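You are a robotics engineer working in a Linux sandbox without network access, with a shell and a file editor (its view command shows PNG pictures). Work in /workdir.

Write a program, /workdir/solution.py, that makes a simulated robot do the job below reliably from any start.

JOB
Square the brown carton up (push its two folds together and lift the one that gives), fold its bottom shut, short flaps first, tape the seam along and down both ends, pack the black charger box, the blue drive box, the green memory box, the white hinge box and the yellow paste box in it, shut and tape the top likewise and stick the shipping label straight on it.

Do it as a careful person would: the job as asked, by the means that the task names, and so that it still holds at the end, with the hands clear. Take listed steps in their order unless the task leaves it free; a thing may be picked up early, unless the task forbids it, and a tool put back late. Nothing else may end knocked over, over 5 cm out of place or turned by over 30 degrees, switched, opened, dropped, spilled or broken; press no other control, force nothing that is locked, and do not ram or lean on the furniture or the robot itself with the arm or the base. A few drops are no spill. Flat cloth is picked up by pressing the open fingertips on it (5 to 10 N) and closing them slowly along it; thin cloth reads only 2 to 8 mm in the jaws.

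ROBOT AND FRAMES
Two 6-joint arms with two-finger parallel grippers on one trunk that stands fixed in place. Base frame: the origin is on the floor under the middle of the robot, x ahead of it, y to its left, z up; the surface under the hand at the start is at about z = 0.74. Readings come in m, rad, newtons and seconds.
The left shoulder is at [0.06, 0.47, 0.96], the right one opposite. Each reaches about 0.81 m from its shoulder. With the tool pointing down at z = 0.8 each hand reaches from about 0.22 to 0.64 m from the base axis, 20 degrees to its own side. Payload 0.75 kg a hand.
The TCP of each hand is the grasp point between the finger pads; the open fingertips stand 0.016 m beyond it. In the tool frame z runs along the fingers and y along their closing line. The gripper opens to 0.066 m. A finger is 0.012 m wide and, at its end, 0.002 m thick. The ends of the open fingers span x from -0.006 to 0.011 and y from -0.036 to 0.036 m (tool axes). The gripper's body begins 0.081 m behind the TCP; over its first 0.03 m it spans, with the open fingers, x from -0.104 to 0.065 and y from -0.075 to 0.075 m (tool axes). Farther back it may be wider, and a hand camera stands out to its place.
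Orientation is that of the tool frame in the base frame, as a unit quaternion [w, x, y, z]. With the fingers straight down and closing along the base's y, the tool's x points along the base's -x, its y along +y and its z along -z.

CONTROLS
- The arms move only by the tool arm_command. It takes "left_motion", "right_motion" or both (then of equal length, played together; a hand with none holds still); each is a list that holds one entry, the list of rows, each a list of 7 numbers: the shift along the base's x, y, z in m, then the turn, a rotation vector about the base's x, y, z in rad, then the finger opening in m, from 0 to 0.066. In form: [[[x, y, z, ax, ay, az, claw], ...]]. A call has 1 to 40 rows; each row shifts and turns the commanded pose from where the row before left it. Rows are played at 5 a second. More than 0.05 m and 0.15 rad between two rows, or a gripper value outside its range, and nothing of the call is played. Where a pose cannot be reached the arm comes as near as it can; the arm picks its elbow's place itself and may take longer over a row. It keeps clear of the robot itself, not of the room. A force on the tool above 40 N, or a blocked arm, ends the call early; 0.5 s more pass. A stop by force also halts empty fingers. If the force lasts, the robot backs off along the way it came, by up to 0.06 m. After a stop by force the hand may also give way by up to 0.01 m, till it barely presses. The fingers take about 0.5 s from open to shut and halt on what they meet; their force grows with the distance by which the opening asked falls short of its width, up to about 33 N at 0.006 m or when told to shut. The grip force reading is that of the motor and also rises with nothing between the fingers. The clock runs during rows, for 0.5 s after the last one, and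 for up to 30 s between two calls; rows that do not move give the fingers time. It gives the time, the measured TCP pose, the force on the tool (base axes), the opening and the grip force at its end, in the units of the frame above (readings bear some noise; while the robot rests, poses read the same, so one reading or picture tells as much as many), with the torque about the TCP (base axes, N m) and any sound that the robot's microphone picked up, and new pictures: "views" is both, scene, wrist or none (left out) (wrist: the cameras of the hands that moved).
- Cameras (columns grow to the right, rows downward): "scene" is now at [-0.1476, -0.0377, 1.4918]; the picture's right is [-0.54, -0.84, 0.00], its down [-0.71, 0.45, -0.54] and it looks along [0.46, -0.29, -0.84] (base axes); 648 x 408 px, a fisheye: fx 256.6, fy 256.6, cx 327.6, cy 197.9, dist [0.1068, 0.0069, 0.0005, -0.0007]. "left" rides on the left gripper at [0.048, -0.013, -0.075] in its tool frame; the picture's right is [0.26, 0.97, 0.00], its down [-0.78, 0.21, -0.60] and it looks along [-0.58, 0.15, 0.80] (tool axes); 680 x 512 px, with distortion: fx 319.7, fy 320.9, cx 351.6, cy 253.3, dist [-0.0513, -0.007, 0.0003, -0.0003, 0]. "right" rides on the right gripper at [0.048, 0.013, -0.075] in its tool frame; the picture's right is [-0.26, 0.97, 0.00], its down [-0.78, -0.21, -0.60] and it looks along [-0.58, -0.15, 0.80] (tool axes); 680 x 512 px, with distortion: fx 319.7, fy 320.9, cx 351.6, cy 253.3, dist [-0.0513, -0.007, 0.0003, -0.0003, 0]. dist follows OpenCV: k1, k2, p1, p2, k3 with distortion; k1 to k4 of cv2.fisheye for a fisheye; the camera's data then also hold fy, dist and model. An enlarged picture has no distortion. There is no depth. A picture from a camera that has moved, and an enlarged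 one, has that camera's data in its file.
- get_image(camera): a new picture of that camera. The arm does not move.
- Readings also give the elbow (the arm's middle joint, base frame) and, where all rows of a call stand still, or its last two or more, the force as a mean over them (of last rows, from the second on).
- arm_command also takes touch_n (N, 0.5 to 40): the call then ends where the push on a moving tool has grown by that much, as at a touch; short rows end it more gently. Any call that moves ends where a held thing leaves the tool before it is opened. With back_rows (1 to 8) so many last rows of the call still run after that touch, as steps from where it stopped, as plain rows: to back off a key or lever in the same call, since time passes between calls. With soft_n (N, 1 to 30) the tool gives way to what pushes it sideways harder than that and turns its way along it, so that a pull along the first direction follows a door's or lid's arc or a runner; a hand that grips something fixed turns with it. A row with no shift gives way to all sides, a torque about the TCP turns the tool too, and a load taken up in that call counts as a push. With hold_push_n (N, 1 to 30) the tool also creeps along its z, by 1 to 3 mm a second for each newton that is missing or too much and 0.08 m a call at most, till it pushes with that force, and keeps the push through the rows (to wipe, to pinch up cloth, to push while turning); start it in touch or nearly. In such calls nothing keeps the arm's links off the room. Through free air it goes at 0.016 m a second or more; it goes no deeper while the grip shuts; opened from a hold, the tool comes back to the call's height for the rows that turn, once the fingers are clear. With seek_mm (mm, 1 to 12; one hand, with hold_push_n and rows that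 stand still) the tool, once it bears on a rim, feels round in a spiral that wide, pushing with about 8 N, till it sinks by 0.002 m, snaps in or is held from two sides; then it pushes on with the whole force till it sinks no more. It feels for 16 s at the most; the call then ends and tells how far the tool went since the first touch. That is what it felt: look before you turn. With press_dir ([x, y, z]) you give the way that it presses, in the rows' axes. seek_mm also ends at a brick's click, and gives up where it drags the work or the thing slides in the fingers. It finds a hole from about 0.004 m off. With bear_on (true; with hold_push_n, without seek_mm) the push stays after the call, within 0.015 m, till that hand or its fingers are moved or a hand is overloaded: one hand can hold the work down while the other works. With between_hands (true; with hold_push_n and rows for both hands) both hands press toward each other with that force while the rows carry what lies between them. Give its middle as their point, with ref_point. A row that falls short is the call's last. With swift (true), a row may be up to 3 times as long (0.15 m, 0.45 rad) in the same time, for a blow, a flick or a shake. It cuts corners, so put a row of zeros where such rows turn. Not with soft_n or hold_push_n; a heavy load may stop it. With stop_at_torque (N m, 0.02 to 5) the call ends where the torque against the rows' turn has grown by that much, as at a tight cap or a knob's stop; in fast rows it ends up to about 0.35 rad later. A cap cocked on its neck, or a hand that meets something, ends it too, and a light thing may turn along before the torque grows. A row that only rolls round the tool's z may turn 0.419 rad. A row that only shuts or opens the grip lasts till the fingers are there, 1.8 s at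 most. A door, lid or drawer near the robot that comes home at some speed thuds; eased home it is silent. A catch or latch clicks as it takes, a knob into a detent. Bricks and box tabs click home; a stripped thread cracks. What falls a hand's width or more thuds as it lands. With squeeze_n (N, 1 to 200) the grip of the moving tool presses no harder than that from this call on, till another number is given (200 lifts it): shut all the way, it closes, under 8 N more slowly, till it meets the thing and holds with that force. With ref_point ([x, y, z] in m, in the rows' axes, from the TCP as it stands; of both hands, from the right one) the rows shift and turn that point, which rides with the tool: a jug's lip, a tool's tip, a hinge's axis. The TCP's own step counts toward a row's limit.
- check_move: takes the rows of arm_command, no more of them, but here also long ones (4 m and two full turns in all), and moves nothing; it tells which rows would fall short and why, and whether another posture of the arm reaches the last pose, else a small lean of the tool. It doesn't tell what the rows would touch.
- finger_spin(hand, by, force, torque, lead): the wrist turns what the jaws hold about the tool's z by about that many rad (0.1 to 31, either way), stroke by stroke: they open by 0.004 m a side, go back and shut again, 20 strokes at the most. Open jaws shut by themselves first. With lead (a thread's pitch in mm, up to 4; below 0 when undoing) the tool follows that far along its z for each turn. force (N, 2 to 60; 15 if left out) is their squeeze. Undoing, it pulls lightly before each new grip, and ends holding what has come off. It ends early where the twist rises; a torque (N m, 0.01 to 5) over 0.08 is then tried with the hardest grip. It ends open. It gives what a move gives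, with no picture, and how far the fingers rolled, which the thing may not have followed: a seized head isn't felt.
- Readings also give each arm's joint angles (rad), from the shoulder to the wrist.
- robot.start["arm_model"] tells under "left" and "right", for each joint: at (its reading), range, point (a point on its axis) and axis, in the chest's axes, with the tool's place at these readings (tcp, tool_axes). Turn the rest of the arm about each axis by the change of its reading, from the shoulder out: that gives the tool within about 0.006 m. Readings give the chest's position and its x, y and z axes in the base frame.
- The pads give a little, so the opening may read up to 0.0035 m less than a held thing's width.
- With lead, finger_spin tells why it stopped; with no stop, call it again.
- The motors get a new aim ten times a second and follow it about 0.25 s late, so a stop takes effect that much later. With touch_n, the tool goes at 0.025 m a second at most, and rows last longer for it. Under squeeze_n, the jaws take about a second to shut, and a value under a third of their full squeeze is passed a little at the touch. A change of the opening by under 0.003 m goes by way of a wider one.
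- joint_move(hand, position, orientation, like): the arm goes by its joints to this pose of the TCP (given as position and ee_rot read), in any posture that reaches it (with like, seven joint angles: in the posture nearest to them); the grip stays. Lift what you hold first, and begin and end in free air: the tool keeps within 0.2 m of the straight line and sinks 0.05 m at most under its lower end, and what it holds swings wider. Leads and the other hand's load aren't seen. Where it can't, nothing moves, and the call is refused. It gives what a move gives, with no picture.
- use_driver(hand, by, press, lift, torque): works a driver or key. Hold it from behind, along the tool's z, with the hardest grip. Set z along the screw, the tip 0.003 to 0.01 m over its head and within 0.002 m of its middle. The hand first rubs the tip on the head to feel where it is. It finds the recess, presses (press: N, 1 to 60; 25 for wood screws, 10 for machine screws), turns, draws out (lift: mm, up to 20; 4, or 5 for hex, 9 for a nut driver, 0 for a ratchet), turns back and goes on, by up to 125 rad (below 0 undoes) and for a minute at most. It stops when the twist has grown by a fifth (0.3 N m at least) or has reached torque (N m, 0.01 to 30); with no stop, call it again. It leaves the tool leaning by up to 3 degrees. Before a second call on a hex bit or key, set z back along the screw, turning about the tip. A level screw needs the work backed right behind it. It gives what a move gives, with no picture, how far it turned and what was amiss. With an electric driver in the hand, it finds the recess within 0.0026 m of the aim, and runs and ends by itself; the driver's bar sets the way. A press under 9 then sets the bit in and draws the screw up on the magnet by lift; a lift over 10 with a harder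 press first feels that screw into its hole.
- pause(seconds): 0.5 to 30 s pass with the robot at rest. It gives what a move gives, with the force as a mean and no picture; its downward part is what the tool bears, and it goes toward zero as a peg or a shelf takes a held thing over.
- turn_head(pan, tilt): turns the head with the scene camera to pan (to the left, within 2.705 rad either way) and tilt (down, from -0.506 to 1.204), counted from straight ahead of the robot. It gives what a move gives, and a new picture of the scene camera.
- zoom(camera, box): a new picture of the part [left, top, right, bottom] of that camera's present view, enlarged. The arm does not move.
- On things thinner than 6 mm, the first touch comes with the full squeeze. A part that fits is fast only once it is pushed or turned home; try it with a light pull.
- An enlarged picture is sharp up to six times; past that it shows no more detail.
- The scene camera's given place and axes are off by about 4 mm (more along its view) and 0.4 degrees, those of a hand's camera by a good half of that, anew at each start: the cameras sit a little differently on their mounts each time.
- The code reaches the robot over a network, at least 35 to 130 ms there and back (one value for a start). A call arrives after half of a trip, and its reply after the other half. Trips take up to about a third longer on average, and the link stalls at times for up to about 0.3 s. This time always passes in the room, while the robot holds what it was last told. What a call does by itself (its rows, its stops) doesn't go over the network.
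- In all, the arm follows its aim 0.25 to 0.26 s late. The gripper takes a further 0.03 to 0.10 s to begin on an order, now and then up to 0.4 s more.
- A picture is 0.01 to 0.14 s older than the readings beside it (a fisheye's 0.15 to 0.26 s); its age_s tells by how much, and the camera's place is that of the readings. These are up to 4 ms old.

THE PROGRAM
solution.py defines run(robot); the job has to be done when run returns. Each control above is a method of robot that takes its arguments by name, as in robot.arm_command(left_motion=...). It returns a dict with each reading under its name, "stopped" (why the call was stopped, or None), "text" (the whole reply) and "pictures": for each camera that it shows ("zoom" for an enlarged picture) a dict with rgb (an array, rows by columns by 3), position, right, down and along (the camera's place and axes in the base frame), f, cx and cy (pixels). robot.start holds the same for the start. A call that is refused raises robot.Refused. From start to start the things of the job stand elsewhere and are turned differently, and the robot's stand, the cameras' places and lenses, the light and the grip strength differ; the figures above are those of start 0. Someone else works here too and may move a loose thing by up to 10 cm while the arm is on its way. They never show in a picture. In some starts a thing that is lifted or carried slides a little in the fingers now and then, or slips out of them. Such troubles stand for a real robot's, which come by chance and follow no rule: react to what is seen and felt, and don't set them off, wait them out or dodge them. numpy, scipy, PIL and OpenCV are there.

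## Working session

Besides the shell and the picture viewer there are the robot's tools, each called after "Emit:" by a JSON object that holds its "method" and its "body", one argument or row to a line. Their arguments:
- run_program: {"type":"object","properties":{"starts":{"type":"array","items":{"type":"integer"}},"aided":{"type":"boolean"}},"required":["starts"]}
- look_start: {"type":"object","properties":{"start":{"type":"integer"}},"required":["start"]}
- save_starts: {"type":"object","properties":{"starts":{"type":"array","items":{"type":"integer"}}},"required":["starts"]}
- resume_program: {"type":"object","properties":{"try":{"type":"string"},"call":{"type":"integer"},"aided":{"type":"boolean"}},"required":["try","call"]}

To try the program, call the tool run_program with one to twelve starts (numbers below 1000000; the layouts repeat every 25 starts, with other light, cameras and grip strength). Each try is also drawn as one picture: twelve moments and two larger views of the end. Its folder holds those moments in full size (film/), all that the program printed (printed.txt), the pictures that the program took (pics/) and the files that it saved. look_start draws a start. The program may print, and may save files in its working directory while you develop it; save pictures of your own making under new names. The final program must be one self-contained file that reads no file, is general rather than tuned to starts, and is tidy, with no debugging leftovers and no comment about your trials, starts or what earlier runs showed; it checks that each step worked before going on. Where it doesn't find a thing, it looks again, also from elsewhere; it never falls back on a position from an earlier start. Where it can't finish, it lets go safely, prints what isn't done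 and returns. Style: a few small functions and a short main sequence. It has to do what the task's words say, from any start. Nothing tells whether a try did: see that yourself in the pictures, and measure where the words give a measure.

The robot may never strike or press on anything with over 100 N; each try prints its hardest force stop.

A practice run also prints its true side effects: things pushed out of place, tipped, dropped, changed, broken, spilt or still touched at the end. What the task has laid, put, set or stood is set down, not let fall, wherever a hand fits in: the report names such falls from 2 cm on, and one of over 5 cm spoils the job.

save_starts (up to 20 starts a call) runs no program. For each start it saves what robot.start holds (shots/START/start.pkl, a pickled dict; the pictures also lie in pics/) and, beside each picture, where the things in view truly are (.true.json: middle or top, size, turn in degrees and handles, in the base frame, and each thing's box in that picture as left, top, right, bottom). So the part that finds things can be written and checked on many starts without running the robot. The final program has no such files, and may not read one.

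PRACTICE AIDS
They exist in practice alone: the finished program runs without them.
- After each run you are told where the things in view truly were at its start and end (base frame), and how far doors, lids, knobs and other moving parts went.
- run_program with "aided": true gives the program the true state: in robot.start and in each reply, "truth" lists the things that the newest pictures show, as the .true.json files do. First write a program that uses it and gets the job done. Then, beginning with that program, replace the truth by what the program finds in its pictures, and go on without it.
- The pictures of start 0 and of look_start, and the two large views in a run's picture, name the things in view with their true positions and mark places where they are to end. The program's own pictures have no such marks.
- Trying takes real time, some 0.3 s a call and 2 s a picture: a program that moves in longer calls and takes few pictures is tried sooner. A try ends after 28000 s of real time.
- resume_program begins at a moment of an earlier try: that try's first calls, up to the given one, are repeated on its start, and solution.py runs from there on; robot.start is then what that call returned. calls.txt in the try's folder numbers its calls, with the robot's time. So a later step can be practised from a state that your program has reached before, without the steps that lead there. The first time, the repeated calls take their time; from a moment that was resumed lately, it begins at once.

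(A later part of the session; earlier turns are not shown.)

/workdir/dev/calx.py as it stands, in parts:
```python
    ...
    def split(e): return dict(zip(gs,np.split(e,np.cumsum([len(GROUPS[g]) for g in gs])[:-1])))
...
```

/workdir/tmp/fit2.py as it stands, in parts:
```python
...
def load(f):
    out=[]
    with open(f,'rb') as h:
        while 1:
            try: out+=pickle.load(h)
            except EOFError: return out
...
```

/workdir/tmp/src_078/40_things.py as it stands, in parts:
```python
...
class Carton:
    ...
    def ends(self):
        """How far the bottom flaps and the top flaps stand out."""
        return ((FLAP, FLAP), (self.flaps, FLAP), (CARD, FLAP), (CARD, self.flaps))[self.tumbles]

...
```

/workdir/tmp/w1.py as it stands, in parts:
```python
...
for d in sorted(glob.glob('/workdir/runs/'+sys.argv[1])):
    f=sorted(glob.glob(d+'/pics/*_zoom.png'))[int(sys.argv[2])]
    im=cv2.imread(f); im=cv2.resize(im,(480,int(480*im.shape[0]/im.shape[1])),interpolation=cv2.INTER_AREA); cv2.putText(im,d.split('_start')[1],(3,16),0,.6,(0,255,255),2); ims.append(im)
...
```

View /workdir/tmp/a.png

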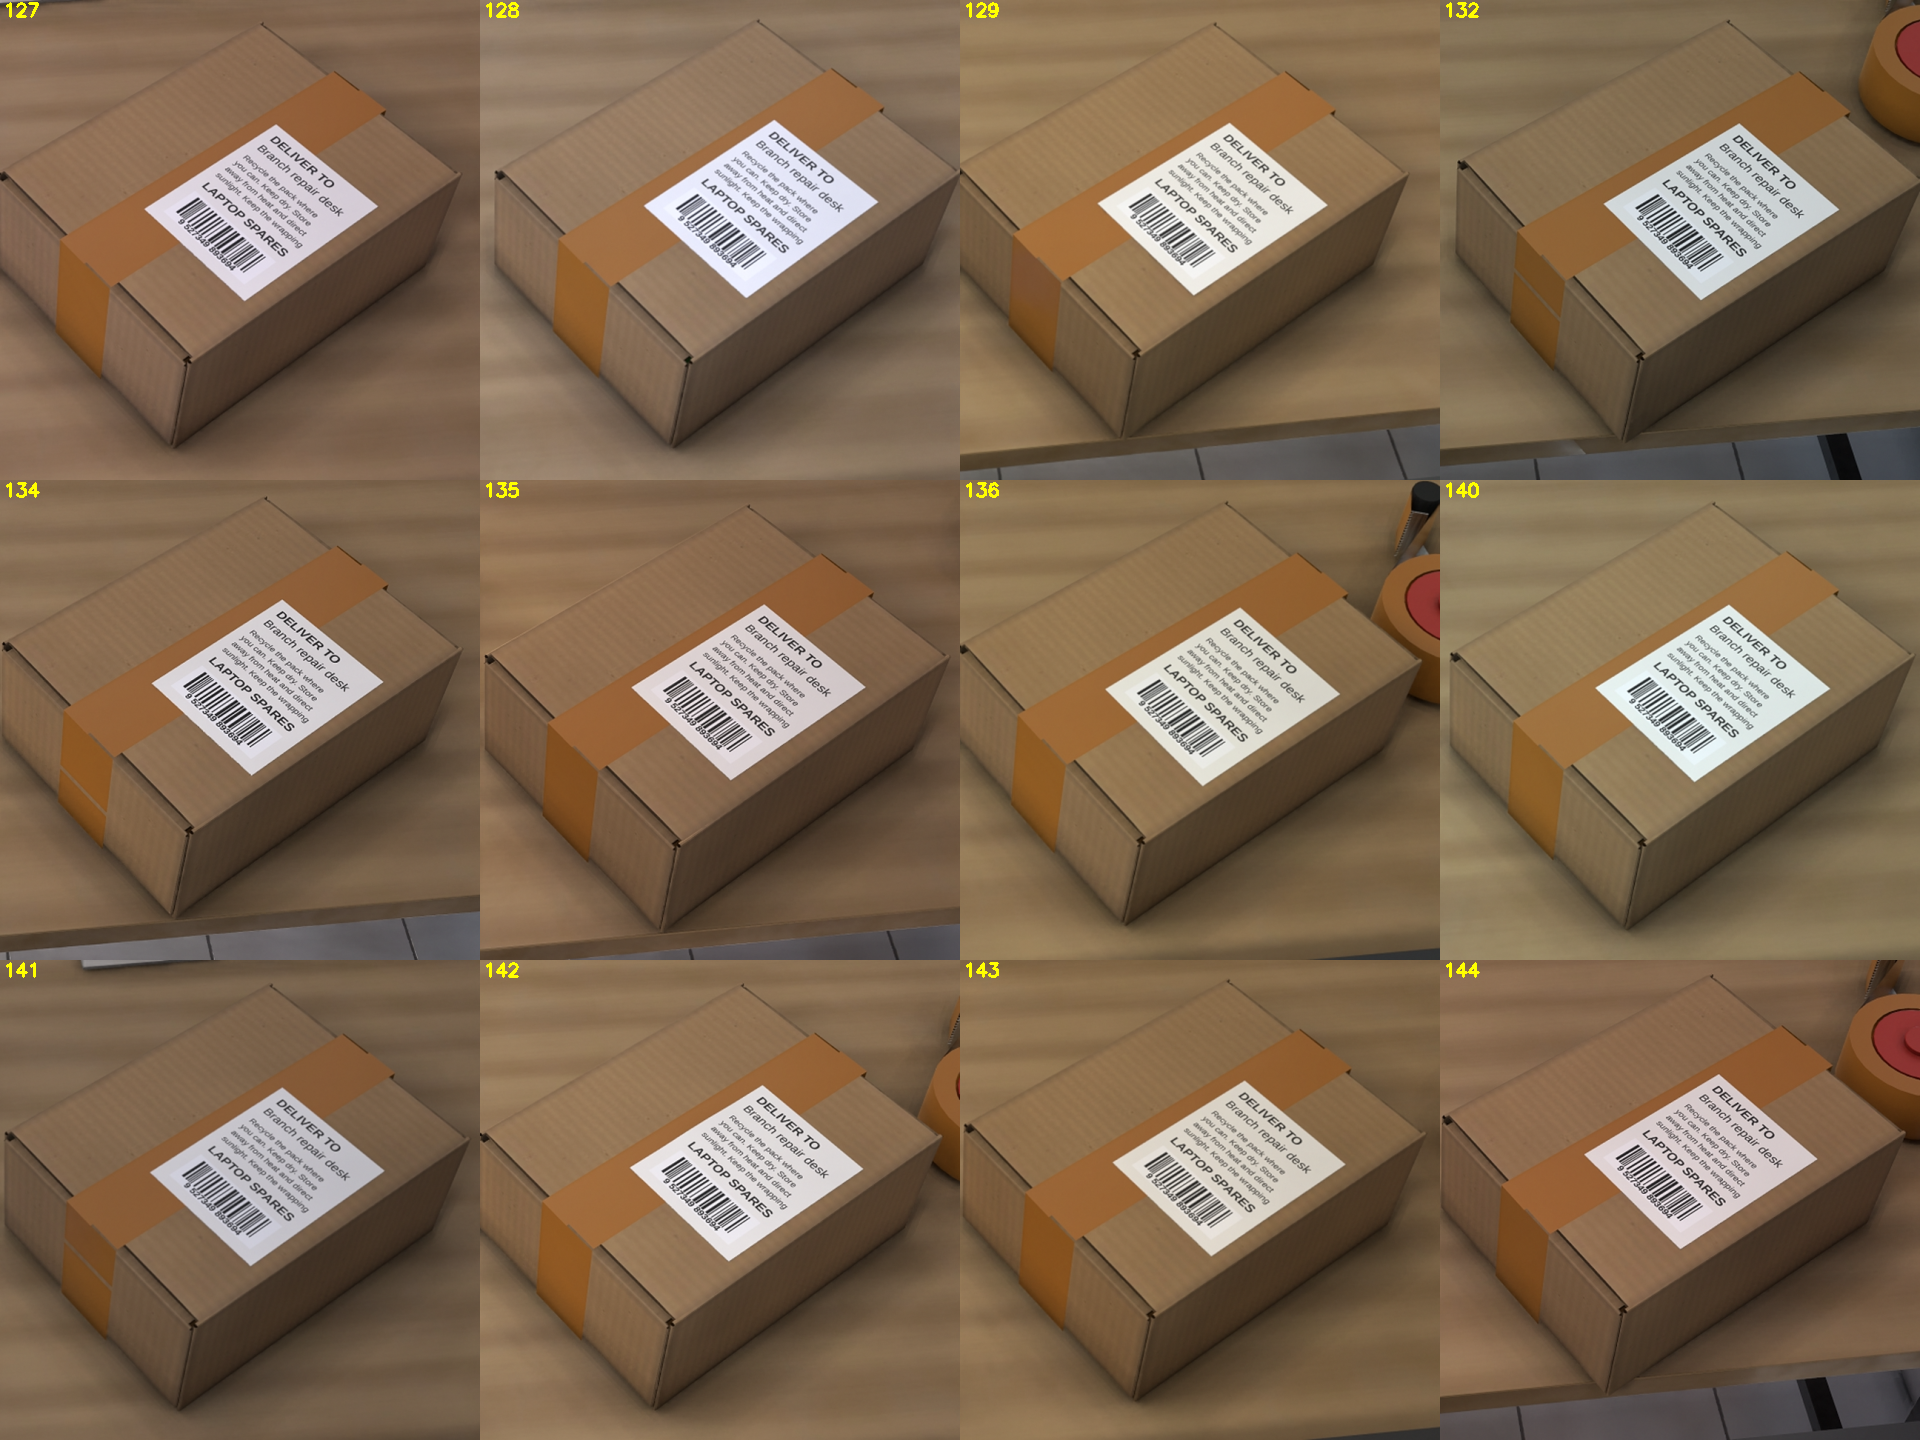

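```bash
cd /workdir && grep -n "def bare_places" -A42 solution.py | head -120; grep -n "def tape_seam" -A45 solution.py | head -90; for s in 128; do grep -n "get_image" runs/079_start$s/calls.txt | awk '{printf "%s@%s ",$1,$2}'; echo; ls runs/079_start$s/pics | grep -E "(left|right).png" | tr '\n' ' '; done
```

```text
2320:def bare_places(carton, views):
2321-    """Those places along the seam, and down to 3 cm on the end walls, that are no more orange than the card beside them."""
2322-    places = np.array([[0, y, CARD] for y in np.linspace(-0.11, 0.11, 12)]
2323-                      + [[0, side * BODY[1], -depth] for side in (-1, 1) for depth in (0.015, 0.031)])
2324-    normals = np.where(places[:, 2:] > 0, Z, np.sign(places) * Y) @ carton.lid[:3, :3].T
2325-    across = place(carton.lid, places[:, None] + np.outer((-0.036, -0.012, 0.012, 0.036), X))
2326-    orange = np.full(len(places), np.nan)
2327-    for view in views:
2328-        _, red, yellow = np.einsum("pkt,k->tp", view.tones_at(view.pixels(across)), [-0.5, 0.5, 0.5, -0.5])
2329-        faced = (unit(view.eye - across[:, 1]) * normals).sum(1) > 0.25
2330-        orange = np.fmax(orange, np.where(faced, red + np.maximum(yellow, 0) / 2, np.nan))
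2331-    return places[orange < 0.1]
2332-
2333-
2334-def tape_seam(rig, carton):
2335-    make_ready(rig, carton, plan_gun_work)
2336-    try:
2337-        take_gun(rig)
2338-        locate(rig, "carton")
2339-        lay_strip(rig, carton)
2340-    except Failed:
2341-        carton.flaps = AJAR
2342-        back_off(rig)
2343-        raise
2344-    finally:
2345-        if "tape gun" not in rig.world:
2346-            persist(rig, put_gun_back)
2347-    locate(rig, "carton")
2348-    views = list(seam_views(rig, carton))
2349-    if len(bare_places(carton, views)):
2350-        raise Failed("the tape has a gap or a short end")
2351-
2352-
2353-# ---------------------------------------------------------------- the label
2354-
2355-PINCH = 0.014
2356-
2357-
2358-def label_grasp(tilt, roll):
2359-    """The tool's pose in the label's frame, whose x runs from the free end."""
2360-    return fingertips([PINCH - LABEL[0], 0, 0], slanted(90 - tilt, X, roll * Z))
2361-
2362-
2334:def tape_seam(rig, carton):
2335-    make_ready(rig, carton, plan_gun_work)
2336-    try:
2337-        take_gun(rig)
2338-        locate(rig, "carton")
2339-        lay_strip(rig, carton)
2340-    except Failed:
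2341-        carton.flaps = AJAR
2342-        back_off(rig)
2343-        raise
2344-    finally:
2345-        if "tape gun" not in rig.world:
2346-            persist(rig, put_gun_back)
2347-    locate(rig, "carton")
2348-    views = list(seam_views(rig, carton))
2349-    if len(bare_places(carton, views)):
2350-        raise Failed("the tape has a gap or a short end")
2351-
2352-
2353-# ---------------------------------------------------------------- the label
2354-
2355-PINCH = 0.014
2356-
2357-
2358-def label_grasp(tilt, roll):
2359-    """The tool's pose in the label's frame, whose x runs from the free end."""
2360-    return fingertips([PINCH - LABEL[0], 0, 0], slanted(90 - tilt, X, roll * Z))
2361-
2362-
2363-def plan_peel(rig, label):
2364-    def run(tilt, roll):
2365-        grasp = label_grasp(tilt, roll)
2366-        return [label @ shifted(grasp, shift) for shift in ([-0.04, 0, 0.035], [-0.022, 0, 0.002], 0 * Z, [-0.01, 0, 0.02], [0, 0, 0.06], [-0.01, 0, 0.14])]
2367-
2368-    return rig.plan(rig.left, run, 0.022, touch=("label feeder",), tilt=(25, 32), roll=(1, -1))
2369-
2370-
2371-def label_place(carton):
2372-    """The label's frame on the near half of the top, as the board shows it."""
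2373-    return carton.lid @ level(-0.032, 0, CARD, -np.pi / 2)
2374-
2375-
2376-def plan_lay(rig, carton, grasp):
2377-    """The label's far end touches first; the hand then sinks on an arc about it, and at last slips out from under it."""
2378-    free = 2 * LABEL[0] - PINCH
2379-
5:5@7.0 6:6@7.0 8:8@11.6 9:9@11.7 11:11@14.5 12:12@14.6 14:14@19.1 15:15@19.2 17:17@23.6 18:18@23.7 20:20@28.2 21:21@28.2 23:23@31.1 24:24@31.2 26:26@35.7 27:27@35.7 69:69@125.1 70:70@125.2 87:87@163.5 88:88@163.6 104:104@215.6 127:127@277.9 133:133@285.4 140:140@294.5 151:151@313.4 163:163@333.7 182:182@382.7 185:185@392.6 194:194@417.9 216:216@466.1 217:217@466.2 234:234@502.8 239:239@513.0 244:244@522.6 249:249@532.2 256:256@542.6 265:265@564.2 269:269@573.1 274:274@582.1 279:279@592.5 286:286@603.3 295:295@625.9 308:308@647.6 313:313@657.3 323:323@678.7 328:328@689.3 338:338@704.8 343:343@714.6 357:357@741.7 358:358@741.8 392:392@834.2 417:417@899.0 423:423@906.5 430:430@915.8 441:441@936.3 453:453@956.4 471:471@1003.0 474:474@1012.6 481:481@1024.6 502:502@1068.6 506:506@1078.2 
000_left.png 000_right.png 006_left.png 007_right.png 009_left.png 010_right.png 013_left.png 014_right.png 016_left.png 017_right.png 020_left.png 021_right.png 023_left.png 024_right.png 027_left.png 028_right.png 030_left.png 031_right.png 085_left.png 086_right.png 108_left.png 109_right.png 128_right.png 155_left.png 161_left.png 169_left.png 181_left.png 194_left.png 216_left.png 219_right.png 229_right.png 253_left.png 254_right.png 273_left.png 278_left.png 284_right.png 289_right.png 296_right.png 306_right.png 310_right.png 316_right.png 321_right.png 328_right.png 338_right.png 352_right.png 357_right.png 367_right.png 373_right.png 383_right.png 388_right.png 403_left.png 404_right.png 440_right.png 467_left.png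 473_left.png 480_left.png 491_left.png 504_left.png 523_left.png 526_right.png 533_left.png 555_right.png 559_right.png 
```

```bash
cd /workdir && cat > tmp/w2.py <<'E'
import glob,cv2,numpy as np,sys,os,json
# the right hand's picture that follows a run of >=5 left pictures = the far end wall after taping
rows=[]
for d in sorted(glob.glob('/workdir/runs/'+sys.argv[1])):
    fs=[f for f in sorted(glob.glob(d+'/pics/*.png')) if f.endswith(('left.png','right.png'))]
    hits=[fs[k] for k in range(5,len(fs)) if fs[k].endswith('right.png') and all(f.endswith('left.png') for f in fs[k-5:k])]
    print(d[-3:],[os.path.basename(h) for h in hits])
    for h in (hits[0],hits[-1]):
        im=cv2.imread(h); im=cv2.resize(im,None,fx=.47,fy=.47,interpolation=cv2.INTER_AREA); cv2.putText(im,d.split('_start')[1]+' '+os.path.basename(h)[:3],(3,16),0,.55,(0,255,255),2); rows.append(im)
while len(rows)%6: rows.append(0*rows[0])
cv2.imwrite('/workdir/tmp/a.png',np.vstack([np.hstack(rows[k:k+6]) for k in range(0,len(rows),6)]))
E
python3 tmp/w2.py '079*'; grep -n "def seam_views" -A22 solution.py
```

```text
127 ['231_right.png', '534_right.png']
128 ['219_right.png', '526_right.png']
129 ['214_right.png', '508_right.png']
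132 ['237_right.png', '547_right.png']
134 ['264_right.png', '622_right.png']
135 ['110_right.png', '234_right.png', '559_right.png']
136 ['215_right.png', '534_right.png']
140 ['218_right.png', '538_right.png']
141 ['213_right.png', '502_right.png']
142 ['261_right.png', '607_right.png']
143 ['222_right.png', '536_right.png']
144 ['217_right.png', '542_right.png']
2309:def seam_views(rig, carton):
2310-    """Pictures of the top by the head, and of each end wall by a hand."""
2311-    yield rig.survey(carton.corners)
2312-    for arm in rig.arms:
2313-        wall = place(carton.lid, [0, arm.side * BODY[1], -0.01])
2314-        square = wrap(bearing(-arm.side * carton.lid[:3, 1]) - bearing(wall - arm.shoulder)) / DEG
2315-        plan = plan_lookout(rig, arm, wall, square + np.array([0, -20, 20, -40, 40]))
2316-        if sound([plan]):
2317-            yield glance(rig, plan)
2318-
2319-
2320-def bare_places(carton, views):
2321-    """Those places along the seam, and down to 3 cm on the end walls, that are no more orange than the card beside them."""
2322-    places = np.array([[0, y, CARD] for y in np.linspace(-0.11, 0.11, 12)]
2323-                      + [[0, side * BODY[1], -depth] for side in (-1, 1) for depth in (0.015, 0.031)])
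2324-    normals = np.where(places[:, 2:] > 0, Z, np.sign(places) * Y) @ carton.lid[:3, :3].T
2325-    across = place(carton.lid, places[:, None] + np.outer((-0.036, -0.012, 0.012, 0.036), X))
2326-    orange = np.full(len(places), np.nan)
2327-    for view in views:
2328-        _, red, yellow = np.einsum("pkt,k->tp", view.tones_at(view.pixels(across)), [-0.5, 0.5, 0.5, -0.5])
2329-        faced = (unit(view.eye - across[:, 1]) * normals).sum(1) > 0.25
2330-        orange = np.fmax(orange, np.where(faced, red + np.maximum(yellow, 0) / 2, np.nan))
2331-    return places[orange < 0.1]
```

View /workdir/tmp/a.png

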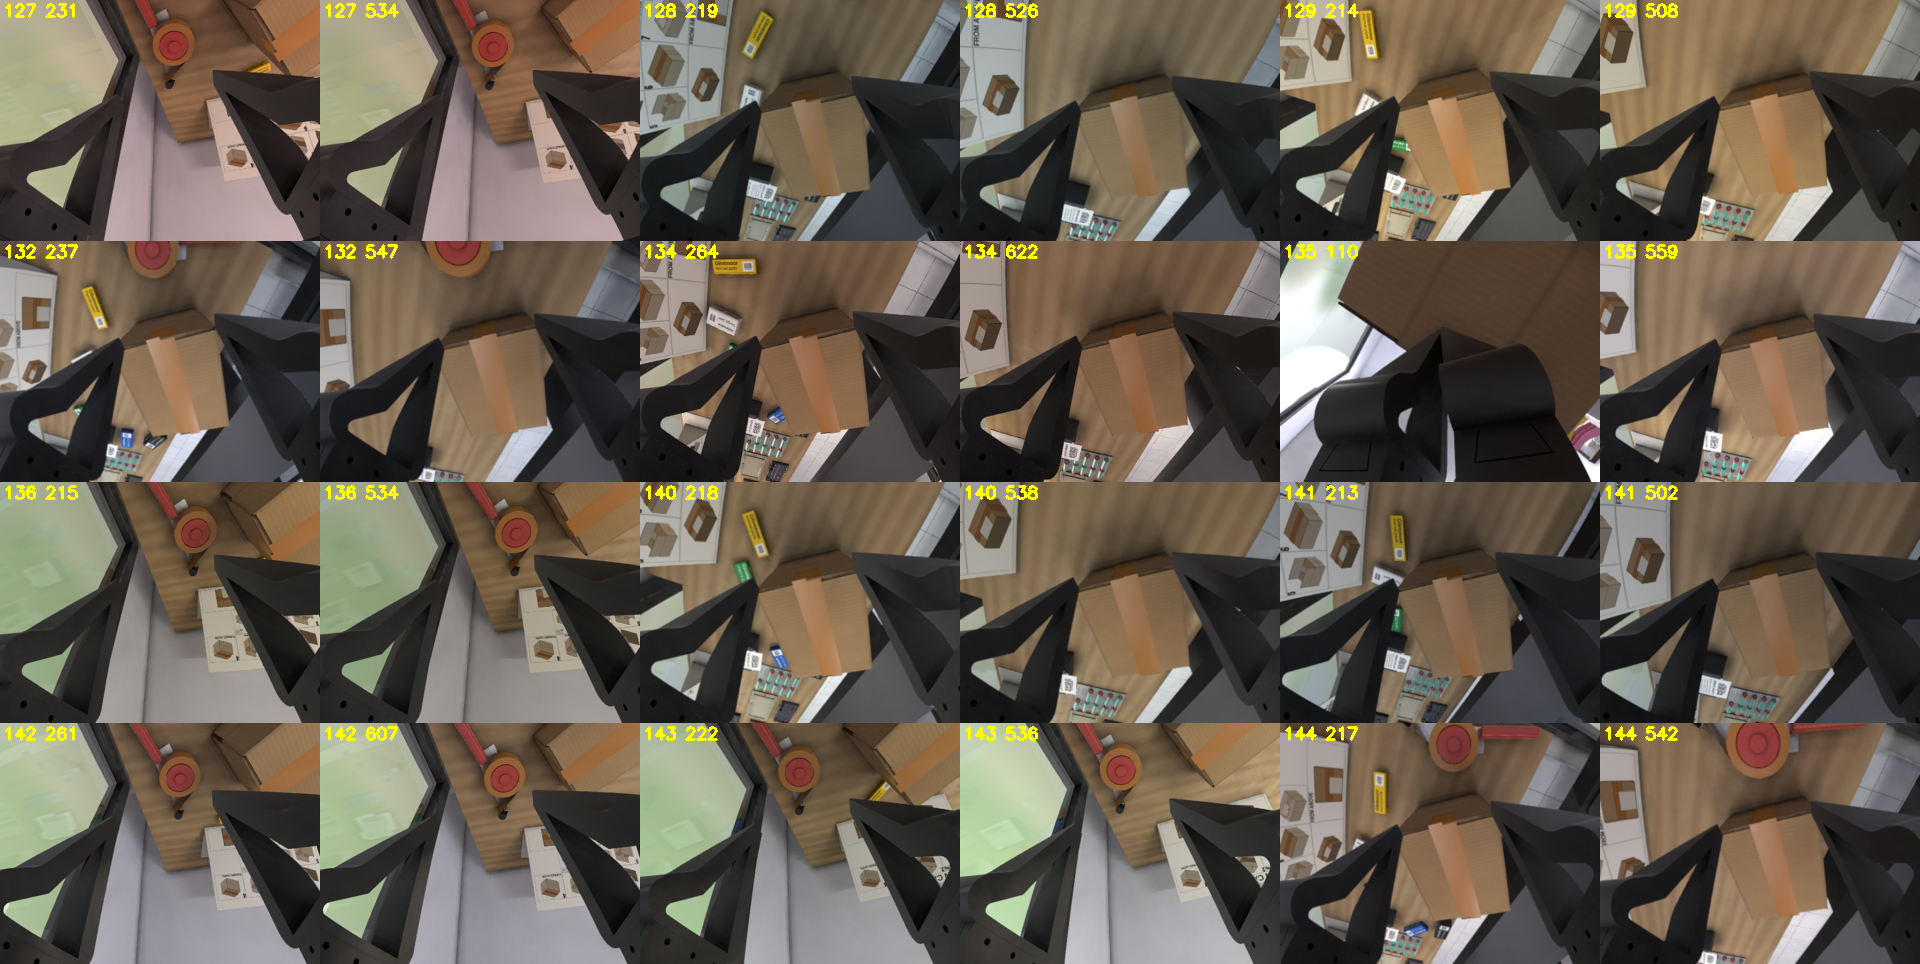

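```bash
cd /workdir && cat > tmp/w2.py <<'E'
import glob,cv2,numpy as np,sys,os,json
rows=[]
for d in sorted(glob.glob('/workdir/runs/'+sys.argv[1])):
    hits=[]
    for f in sorted(glob.glob(d+'/pics/*_right.png'))[10:]:
        j=json.load(open(f[:-4]+'.json')); p=np.array(j['position']); a=np.array(j['along'])
        t=(0.835-p[2])/a[2]; q=p+t*a
        if np.hypot(q[0]-.468,q[1]+.322)<.06 and p[1]<-.33 and a[1]>0.1: hits.append(f)
    print(d[-3:],[os.path.basename(h) for h in hits])
    for h in (hits[:1]+hits[-1:]):
        im=cv2.imread(h)[110:290,230:490]; im=cv2.resize(im,None,fx=1.23,fy=1.8,interpolation=cv2.INTER_CUBIC); im=np.clip(255*(im/200.)**.7,0,255).astype(np.uint8)
        cv2.putText(im,d.split('_start')[1]+' '+os.path.basename(h)[:3],(3,16),0,.55,(0,255,255),2); rows.append(im)
while len(rows)%6: rows.append(0*rows[0])
cv2.imwrite('/workdir/tmp/a.png',np.vstack([np.hstack(rows[k:k+6]) for k in range(0,len(rows),6)]))
E
python3 tmp/w2.py '079*'; ls runs/079_start127/pics | grep -E "(left|right).png" | tr '\n' ' '
```

```text
127 ['056_right.png', '542_right.png']
128 ['526_right.png']
129 ['214_right.png', '508_right.png']
132 ['547_right.png']
134 ['622_right.png']
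135 ['559_right.png']
136 ['542_right.png']
140 ['538_right.png']
141 ['502_right.png']
142 ['069_right.png', '615_right.png']
143 ['231_right.png', '544_right.png']
144 []
000_left.png 000_right.png 006_left.png 007_right.png 009_left.png 010_right.png 013_left.png 014_right.png 016_left.png 017_right.png 020_left.png 021_right.png 023_left.png 024_right.png 027_left.png 028_right.png 030_left.png 031_right.png 051_right.png 056_right.png 087_left.png 088_right.png 110_left.png 111_right.png 127_right.png 139_right.png 153_left.png 160_left.png 169_left.png 179_left.png 191_left.png 203_left.png 216_left.png 231_right.png 237_left.png 240_right.png 250_right.png 271_left.png 272_right.png 288_left.png 293_left.png 299_right.png 304_right.png 312_right.png 321_left.png 325_left.png 331_right.png 336_right.png 346_right.png 357_left.png 363_left.png 368_right.png 373_right.png 384_right.png 388_right.png 393_right.png 398_right.png 409_right.png 414_right.png 427_left.png 428_right.png 456_left.png 457_right.png 469_right.png 482_left.png 488_left.png 495_left.png 506_left.png 519_left.png 534_right.png 539_left.png 542_right.png 549_left.png 571_right.png 575_right.png 
```

View /workdir/tmp/a.png

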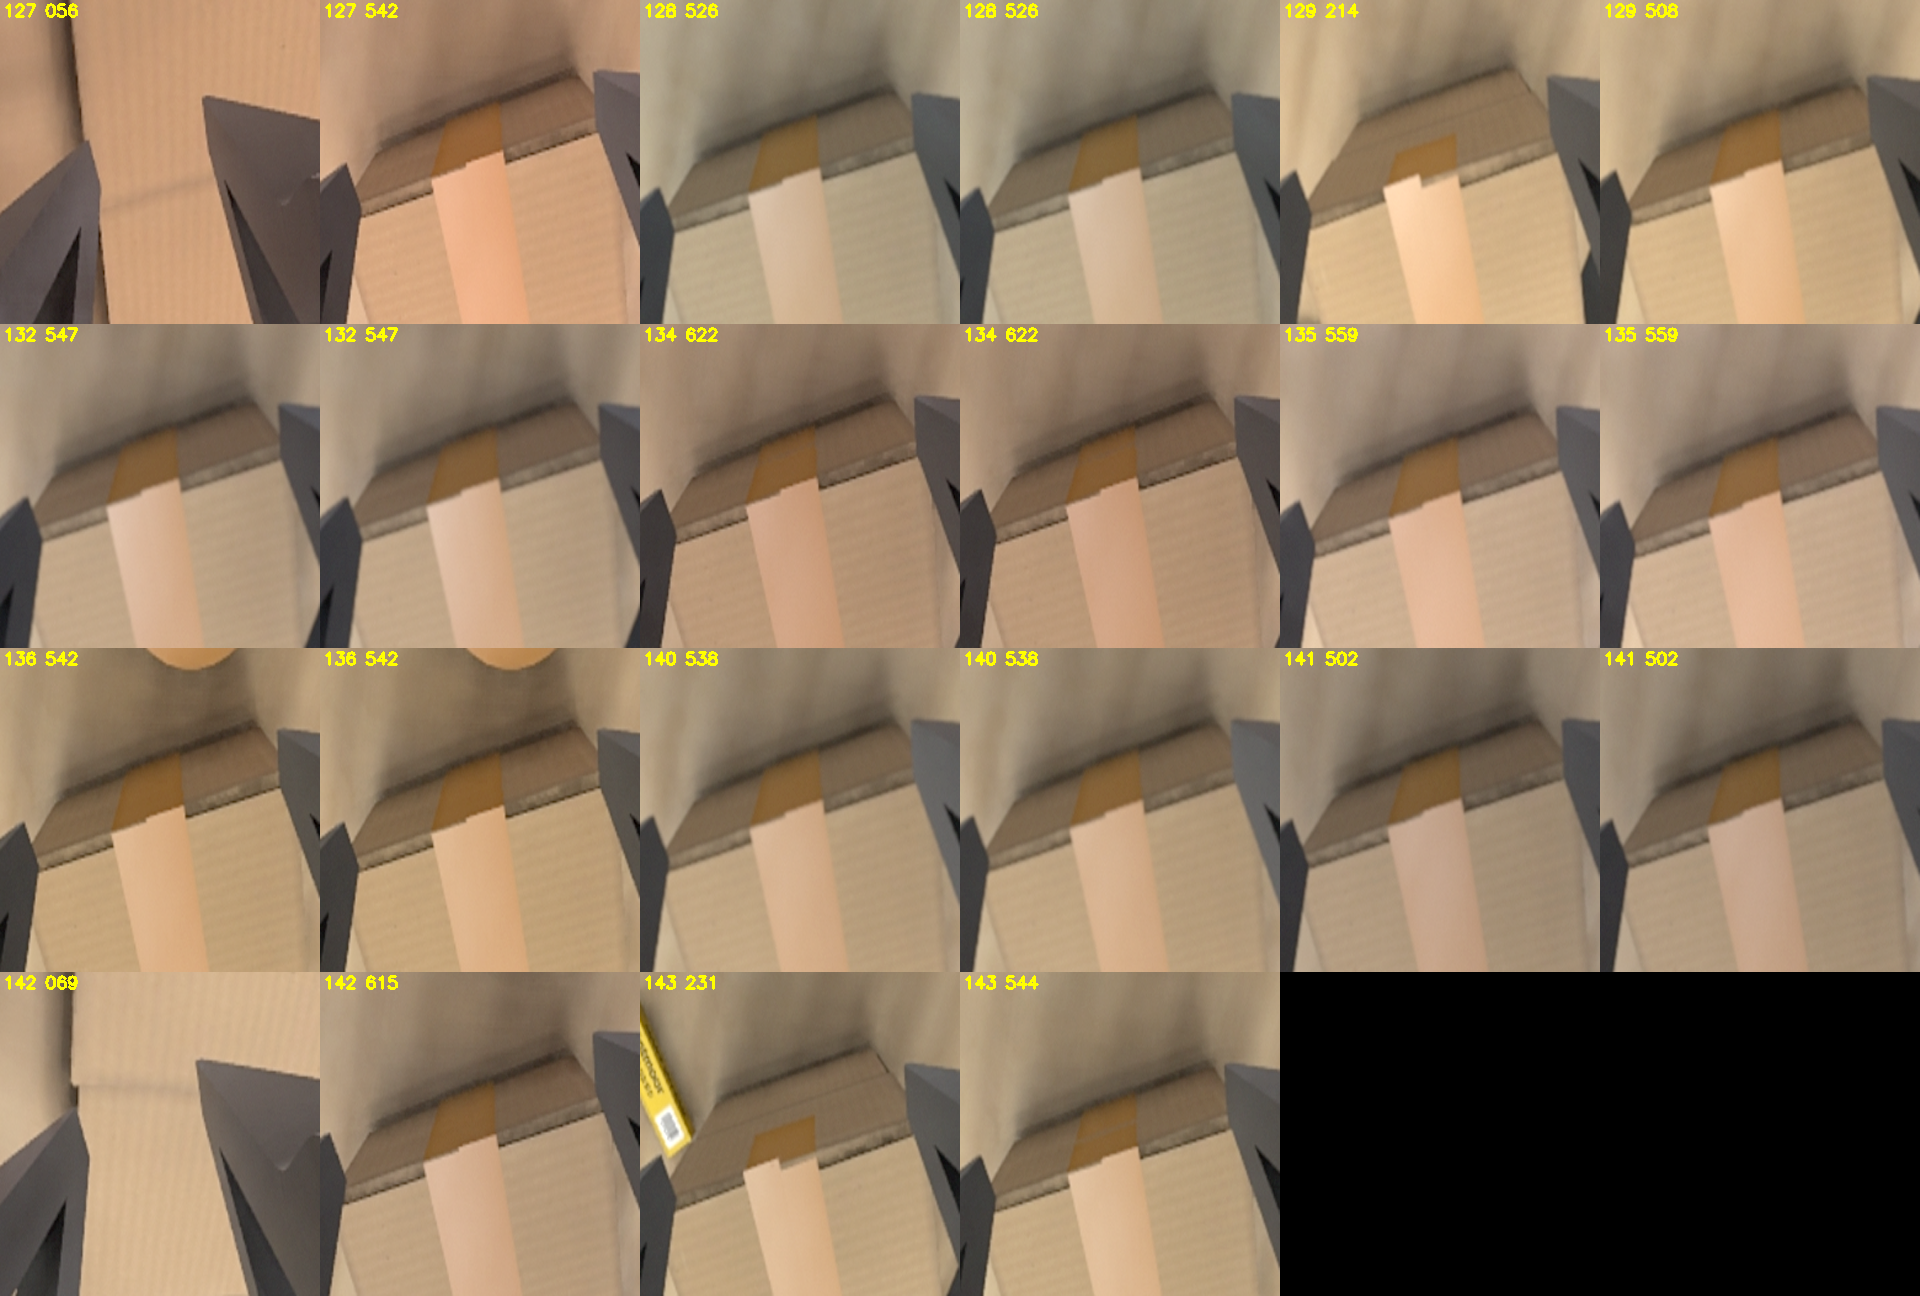

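```bash
cd /workdir && cat > tmp/w3.py <<'E'
import glob,cv2,numpy as np,sys,os,json
rows=[]
for d in sorted(glob.glob('/workdir/runs/'+sys.argv[1])):
    fs=[f for f in sorted(glob.glob(d+'/pics/*.png')) if f.endswith(('left.png','right.png'))]
    num=[int(os.path.basename(f)[:3]) for f in fs]
    pairs=[k for k in range(len(fs)-1) if num[k+1]==num[k]+1 and fs[k].endswith('left.png') and num[k]>340]
    # first pair of the last cluster
    k=pairs[-1]
    while k-2 in pairs: k-=2
    h=fs[k-1]
    im=cv2.imread(h); im=cv2.resize(im,None,fx=.7,fy=.7,interpolation=cv2.INTER_AREA); im=np.clip(255*(im/220.)**.7,0,255).astype(np.uint8)
    cv2.putText(im,d.split('_start')[1]+' '+os.path.basename(h)[:3],(3,16),0,.55,(0,255,255),2); rows.append(im)
while len(rows)%4: rows.append(0*rows[0])
cv2.imwrite('/workdir/tmp/a.png',np.vstack([np.hstack(rows[k:k+4]) for k in range(0,len(rows),4)]))
E
python3 tmp/w3.py '079*'; python3 - <<'E'
import cv2,numpy as np
im=cv2.imread('/workdir/runs/079_start144/pics/542_right.png')[90:290,230:490]; im=cv2.resize(im,None,fx=2,fy=2,interpolation=cv2.INTER_CUBIC); cv2.imwrite('/workdir/tmp/b.png',np.clip(255*(im/200.)**.7,0,255).astype(np.uint8))
E
```

```text
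(no output)
```

View /workdir/tmp/a.png

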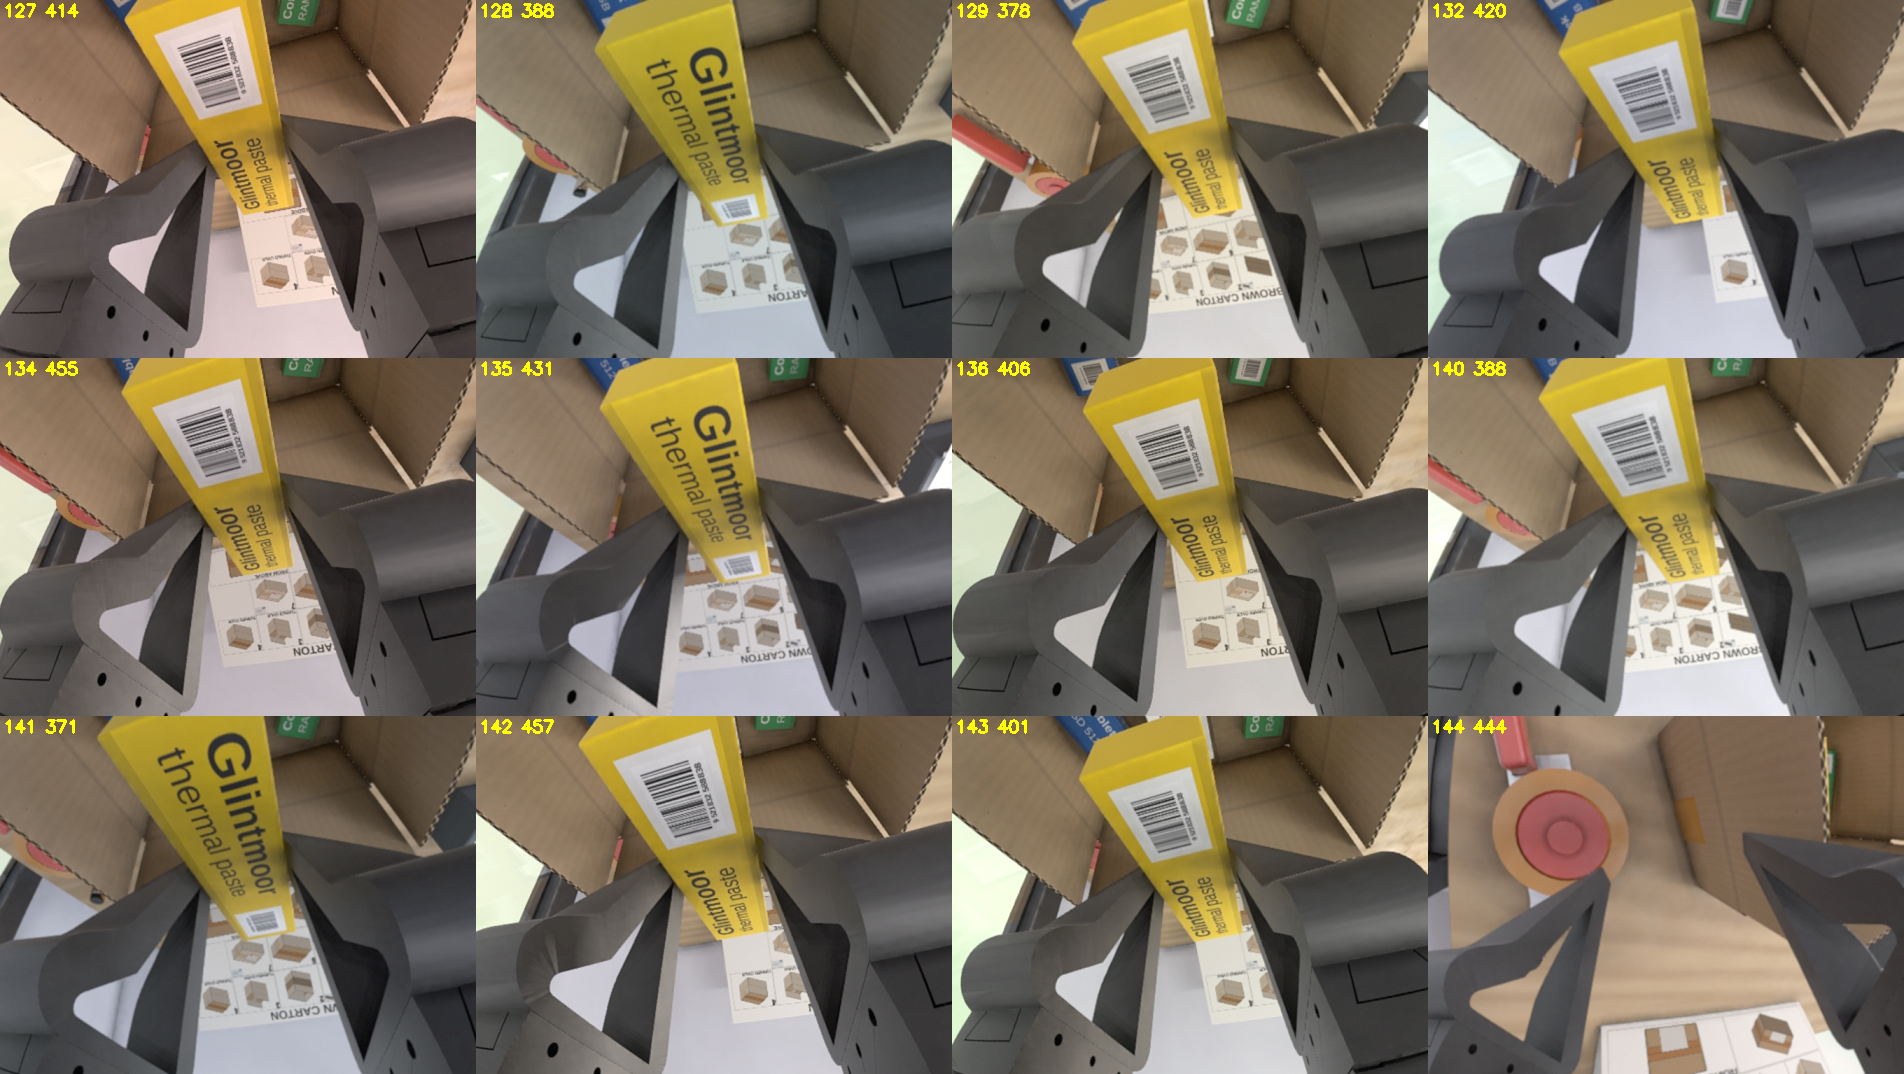

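View /workdir/tmp/b.png

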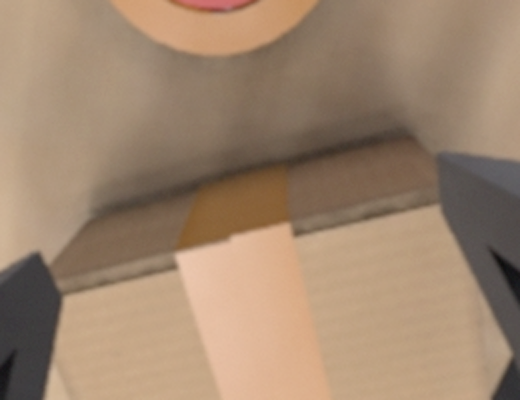

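```bash
cd /workdir && cat > tmp/w4.py <<'E'
import glob,cv2,numpy as np,sys,os,json
rows=[];ends=[]
def yellow(f):
    h=cv2.cvtColor(cv2.imread(f),cv2.COLOR_BGR2HSV); return ((h[...,0]>20)&(h[...,0]<35)&(h[...,1]>170)).mean()
for d in sorted(glob.glob('/workdir/runs/'+sys.argv[1])):
    fs=sorted(glob.glob(d+'/pics/*.png'))
    k=[k for k,f in enumerate(fs) if f.endswith(('left.png','right.png')) and int(os.path.basename(f)[:3])>300 and yellow(f)>.04][-1]
    z=[f for f in fs[k+1:] if f.endswith('zoom.png')][1]
    im=cv2.resize(cv2.imread(z),(320,320),interpolation=cv2.INTER_AREA); im=np.clip(255*(im/220.)**.65,0,255).astype(np.uint8)
    cv2.putText(im,d.split('_start')[1]+' '+os.path.basename(z)[:3],(3,16),0,.55,(0,255,255),2); rows.append(im)
    e=cv2.imread(sorted(glob.glob(d+'/film/*.png'))[-1]); H,W=e.shape[:2]; e=cv2.resize(e[int(.3*H):int(.8*H),int(.25*W):int(.87*W)],(480,244),interpolation=cv2.INTER_CUBIC); cv2.putText(e,d.split('_start')[1],(3,16),0,.55,(0,255,255),2); ends.append(e)
cv2.imwrite('/workdir/tmp/a.png',np.vstack([np.hstack(rows[k:k+6]) for k in range(0,len(rows),6)]+[np.hstack(ends[k:k+4]) for k in range(0,len(ends),4)]))
E
python3 tmp/w4.py '079*'
```

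```text
Traceback (most recent call last):
  File "/workdir/tmp/w4.py", line 7, in <module>
    k=[k for k,f in enumerate(fs) if f.endswith(('left.png','right.png')) and int(os.path.basename(f)[:3])>300 and yellow(f)>.04][-1]
      ~~~~~~~~~~~~~~~~~~~~~~~~~~~~~~~~~~~~~~~~~~~~~~~~~~~~~~~~~~~~~~~~~~~~~~~~~~~~~~~~~~~~~~~~~~~~~~~~~~~~~~~~~~~~~~~~~~~~~~~~~~~^^^^
IndexError: list index out of range
```

View /workdir/tmp/a.png

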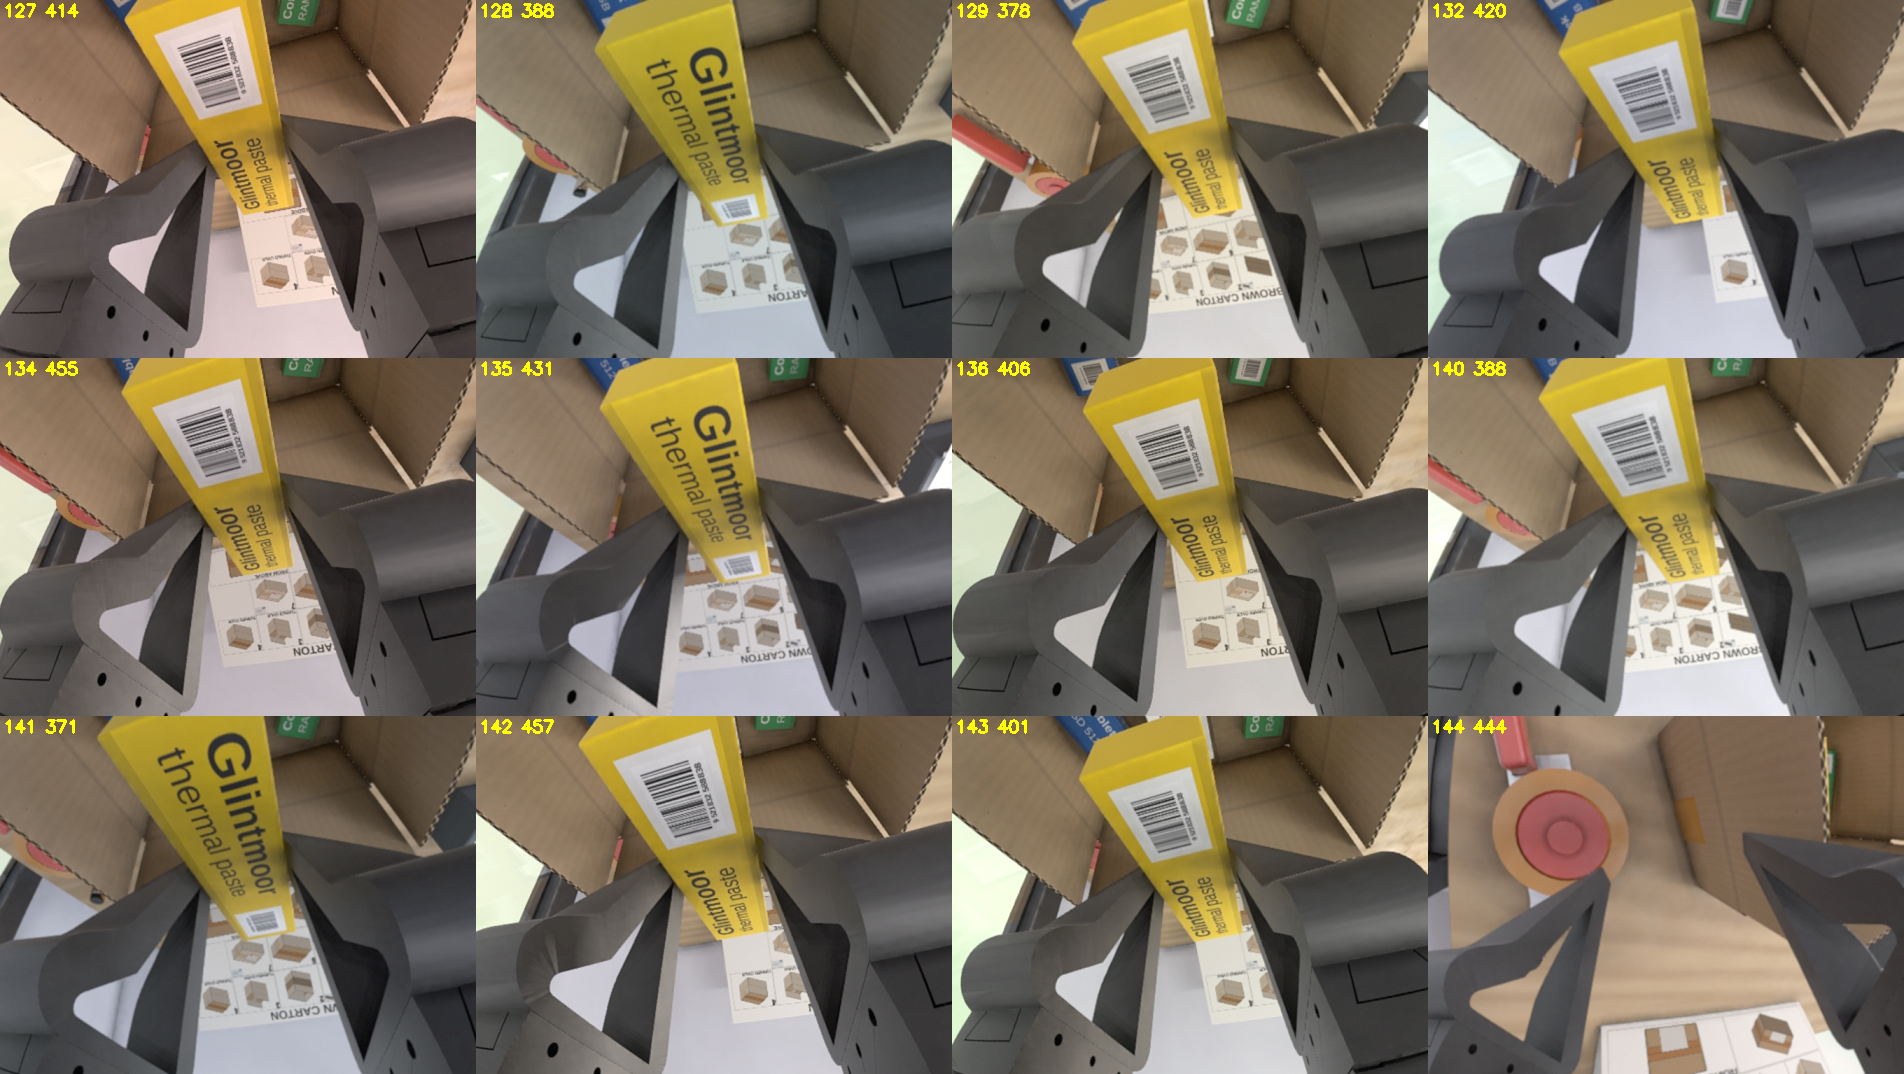

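```bash
cd /workdir && sed -i 's/(h\[...,0\]>20)/(h[...,0]>17)/; s/(h\[...,1\]>170)/(h[...,1]>185)/; s/yellow(f)>.04/yellow(f)>.02/' tmp/w4.py && python3 tmp/w4.py '079*'
```

```text
(no output)
```

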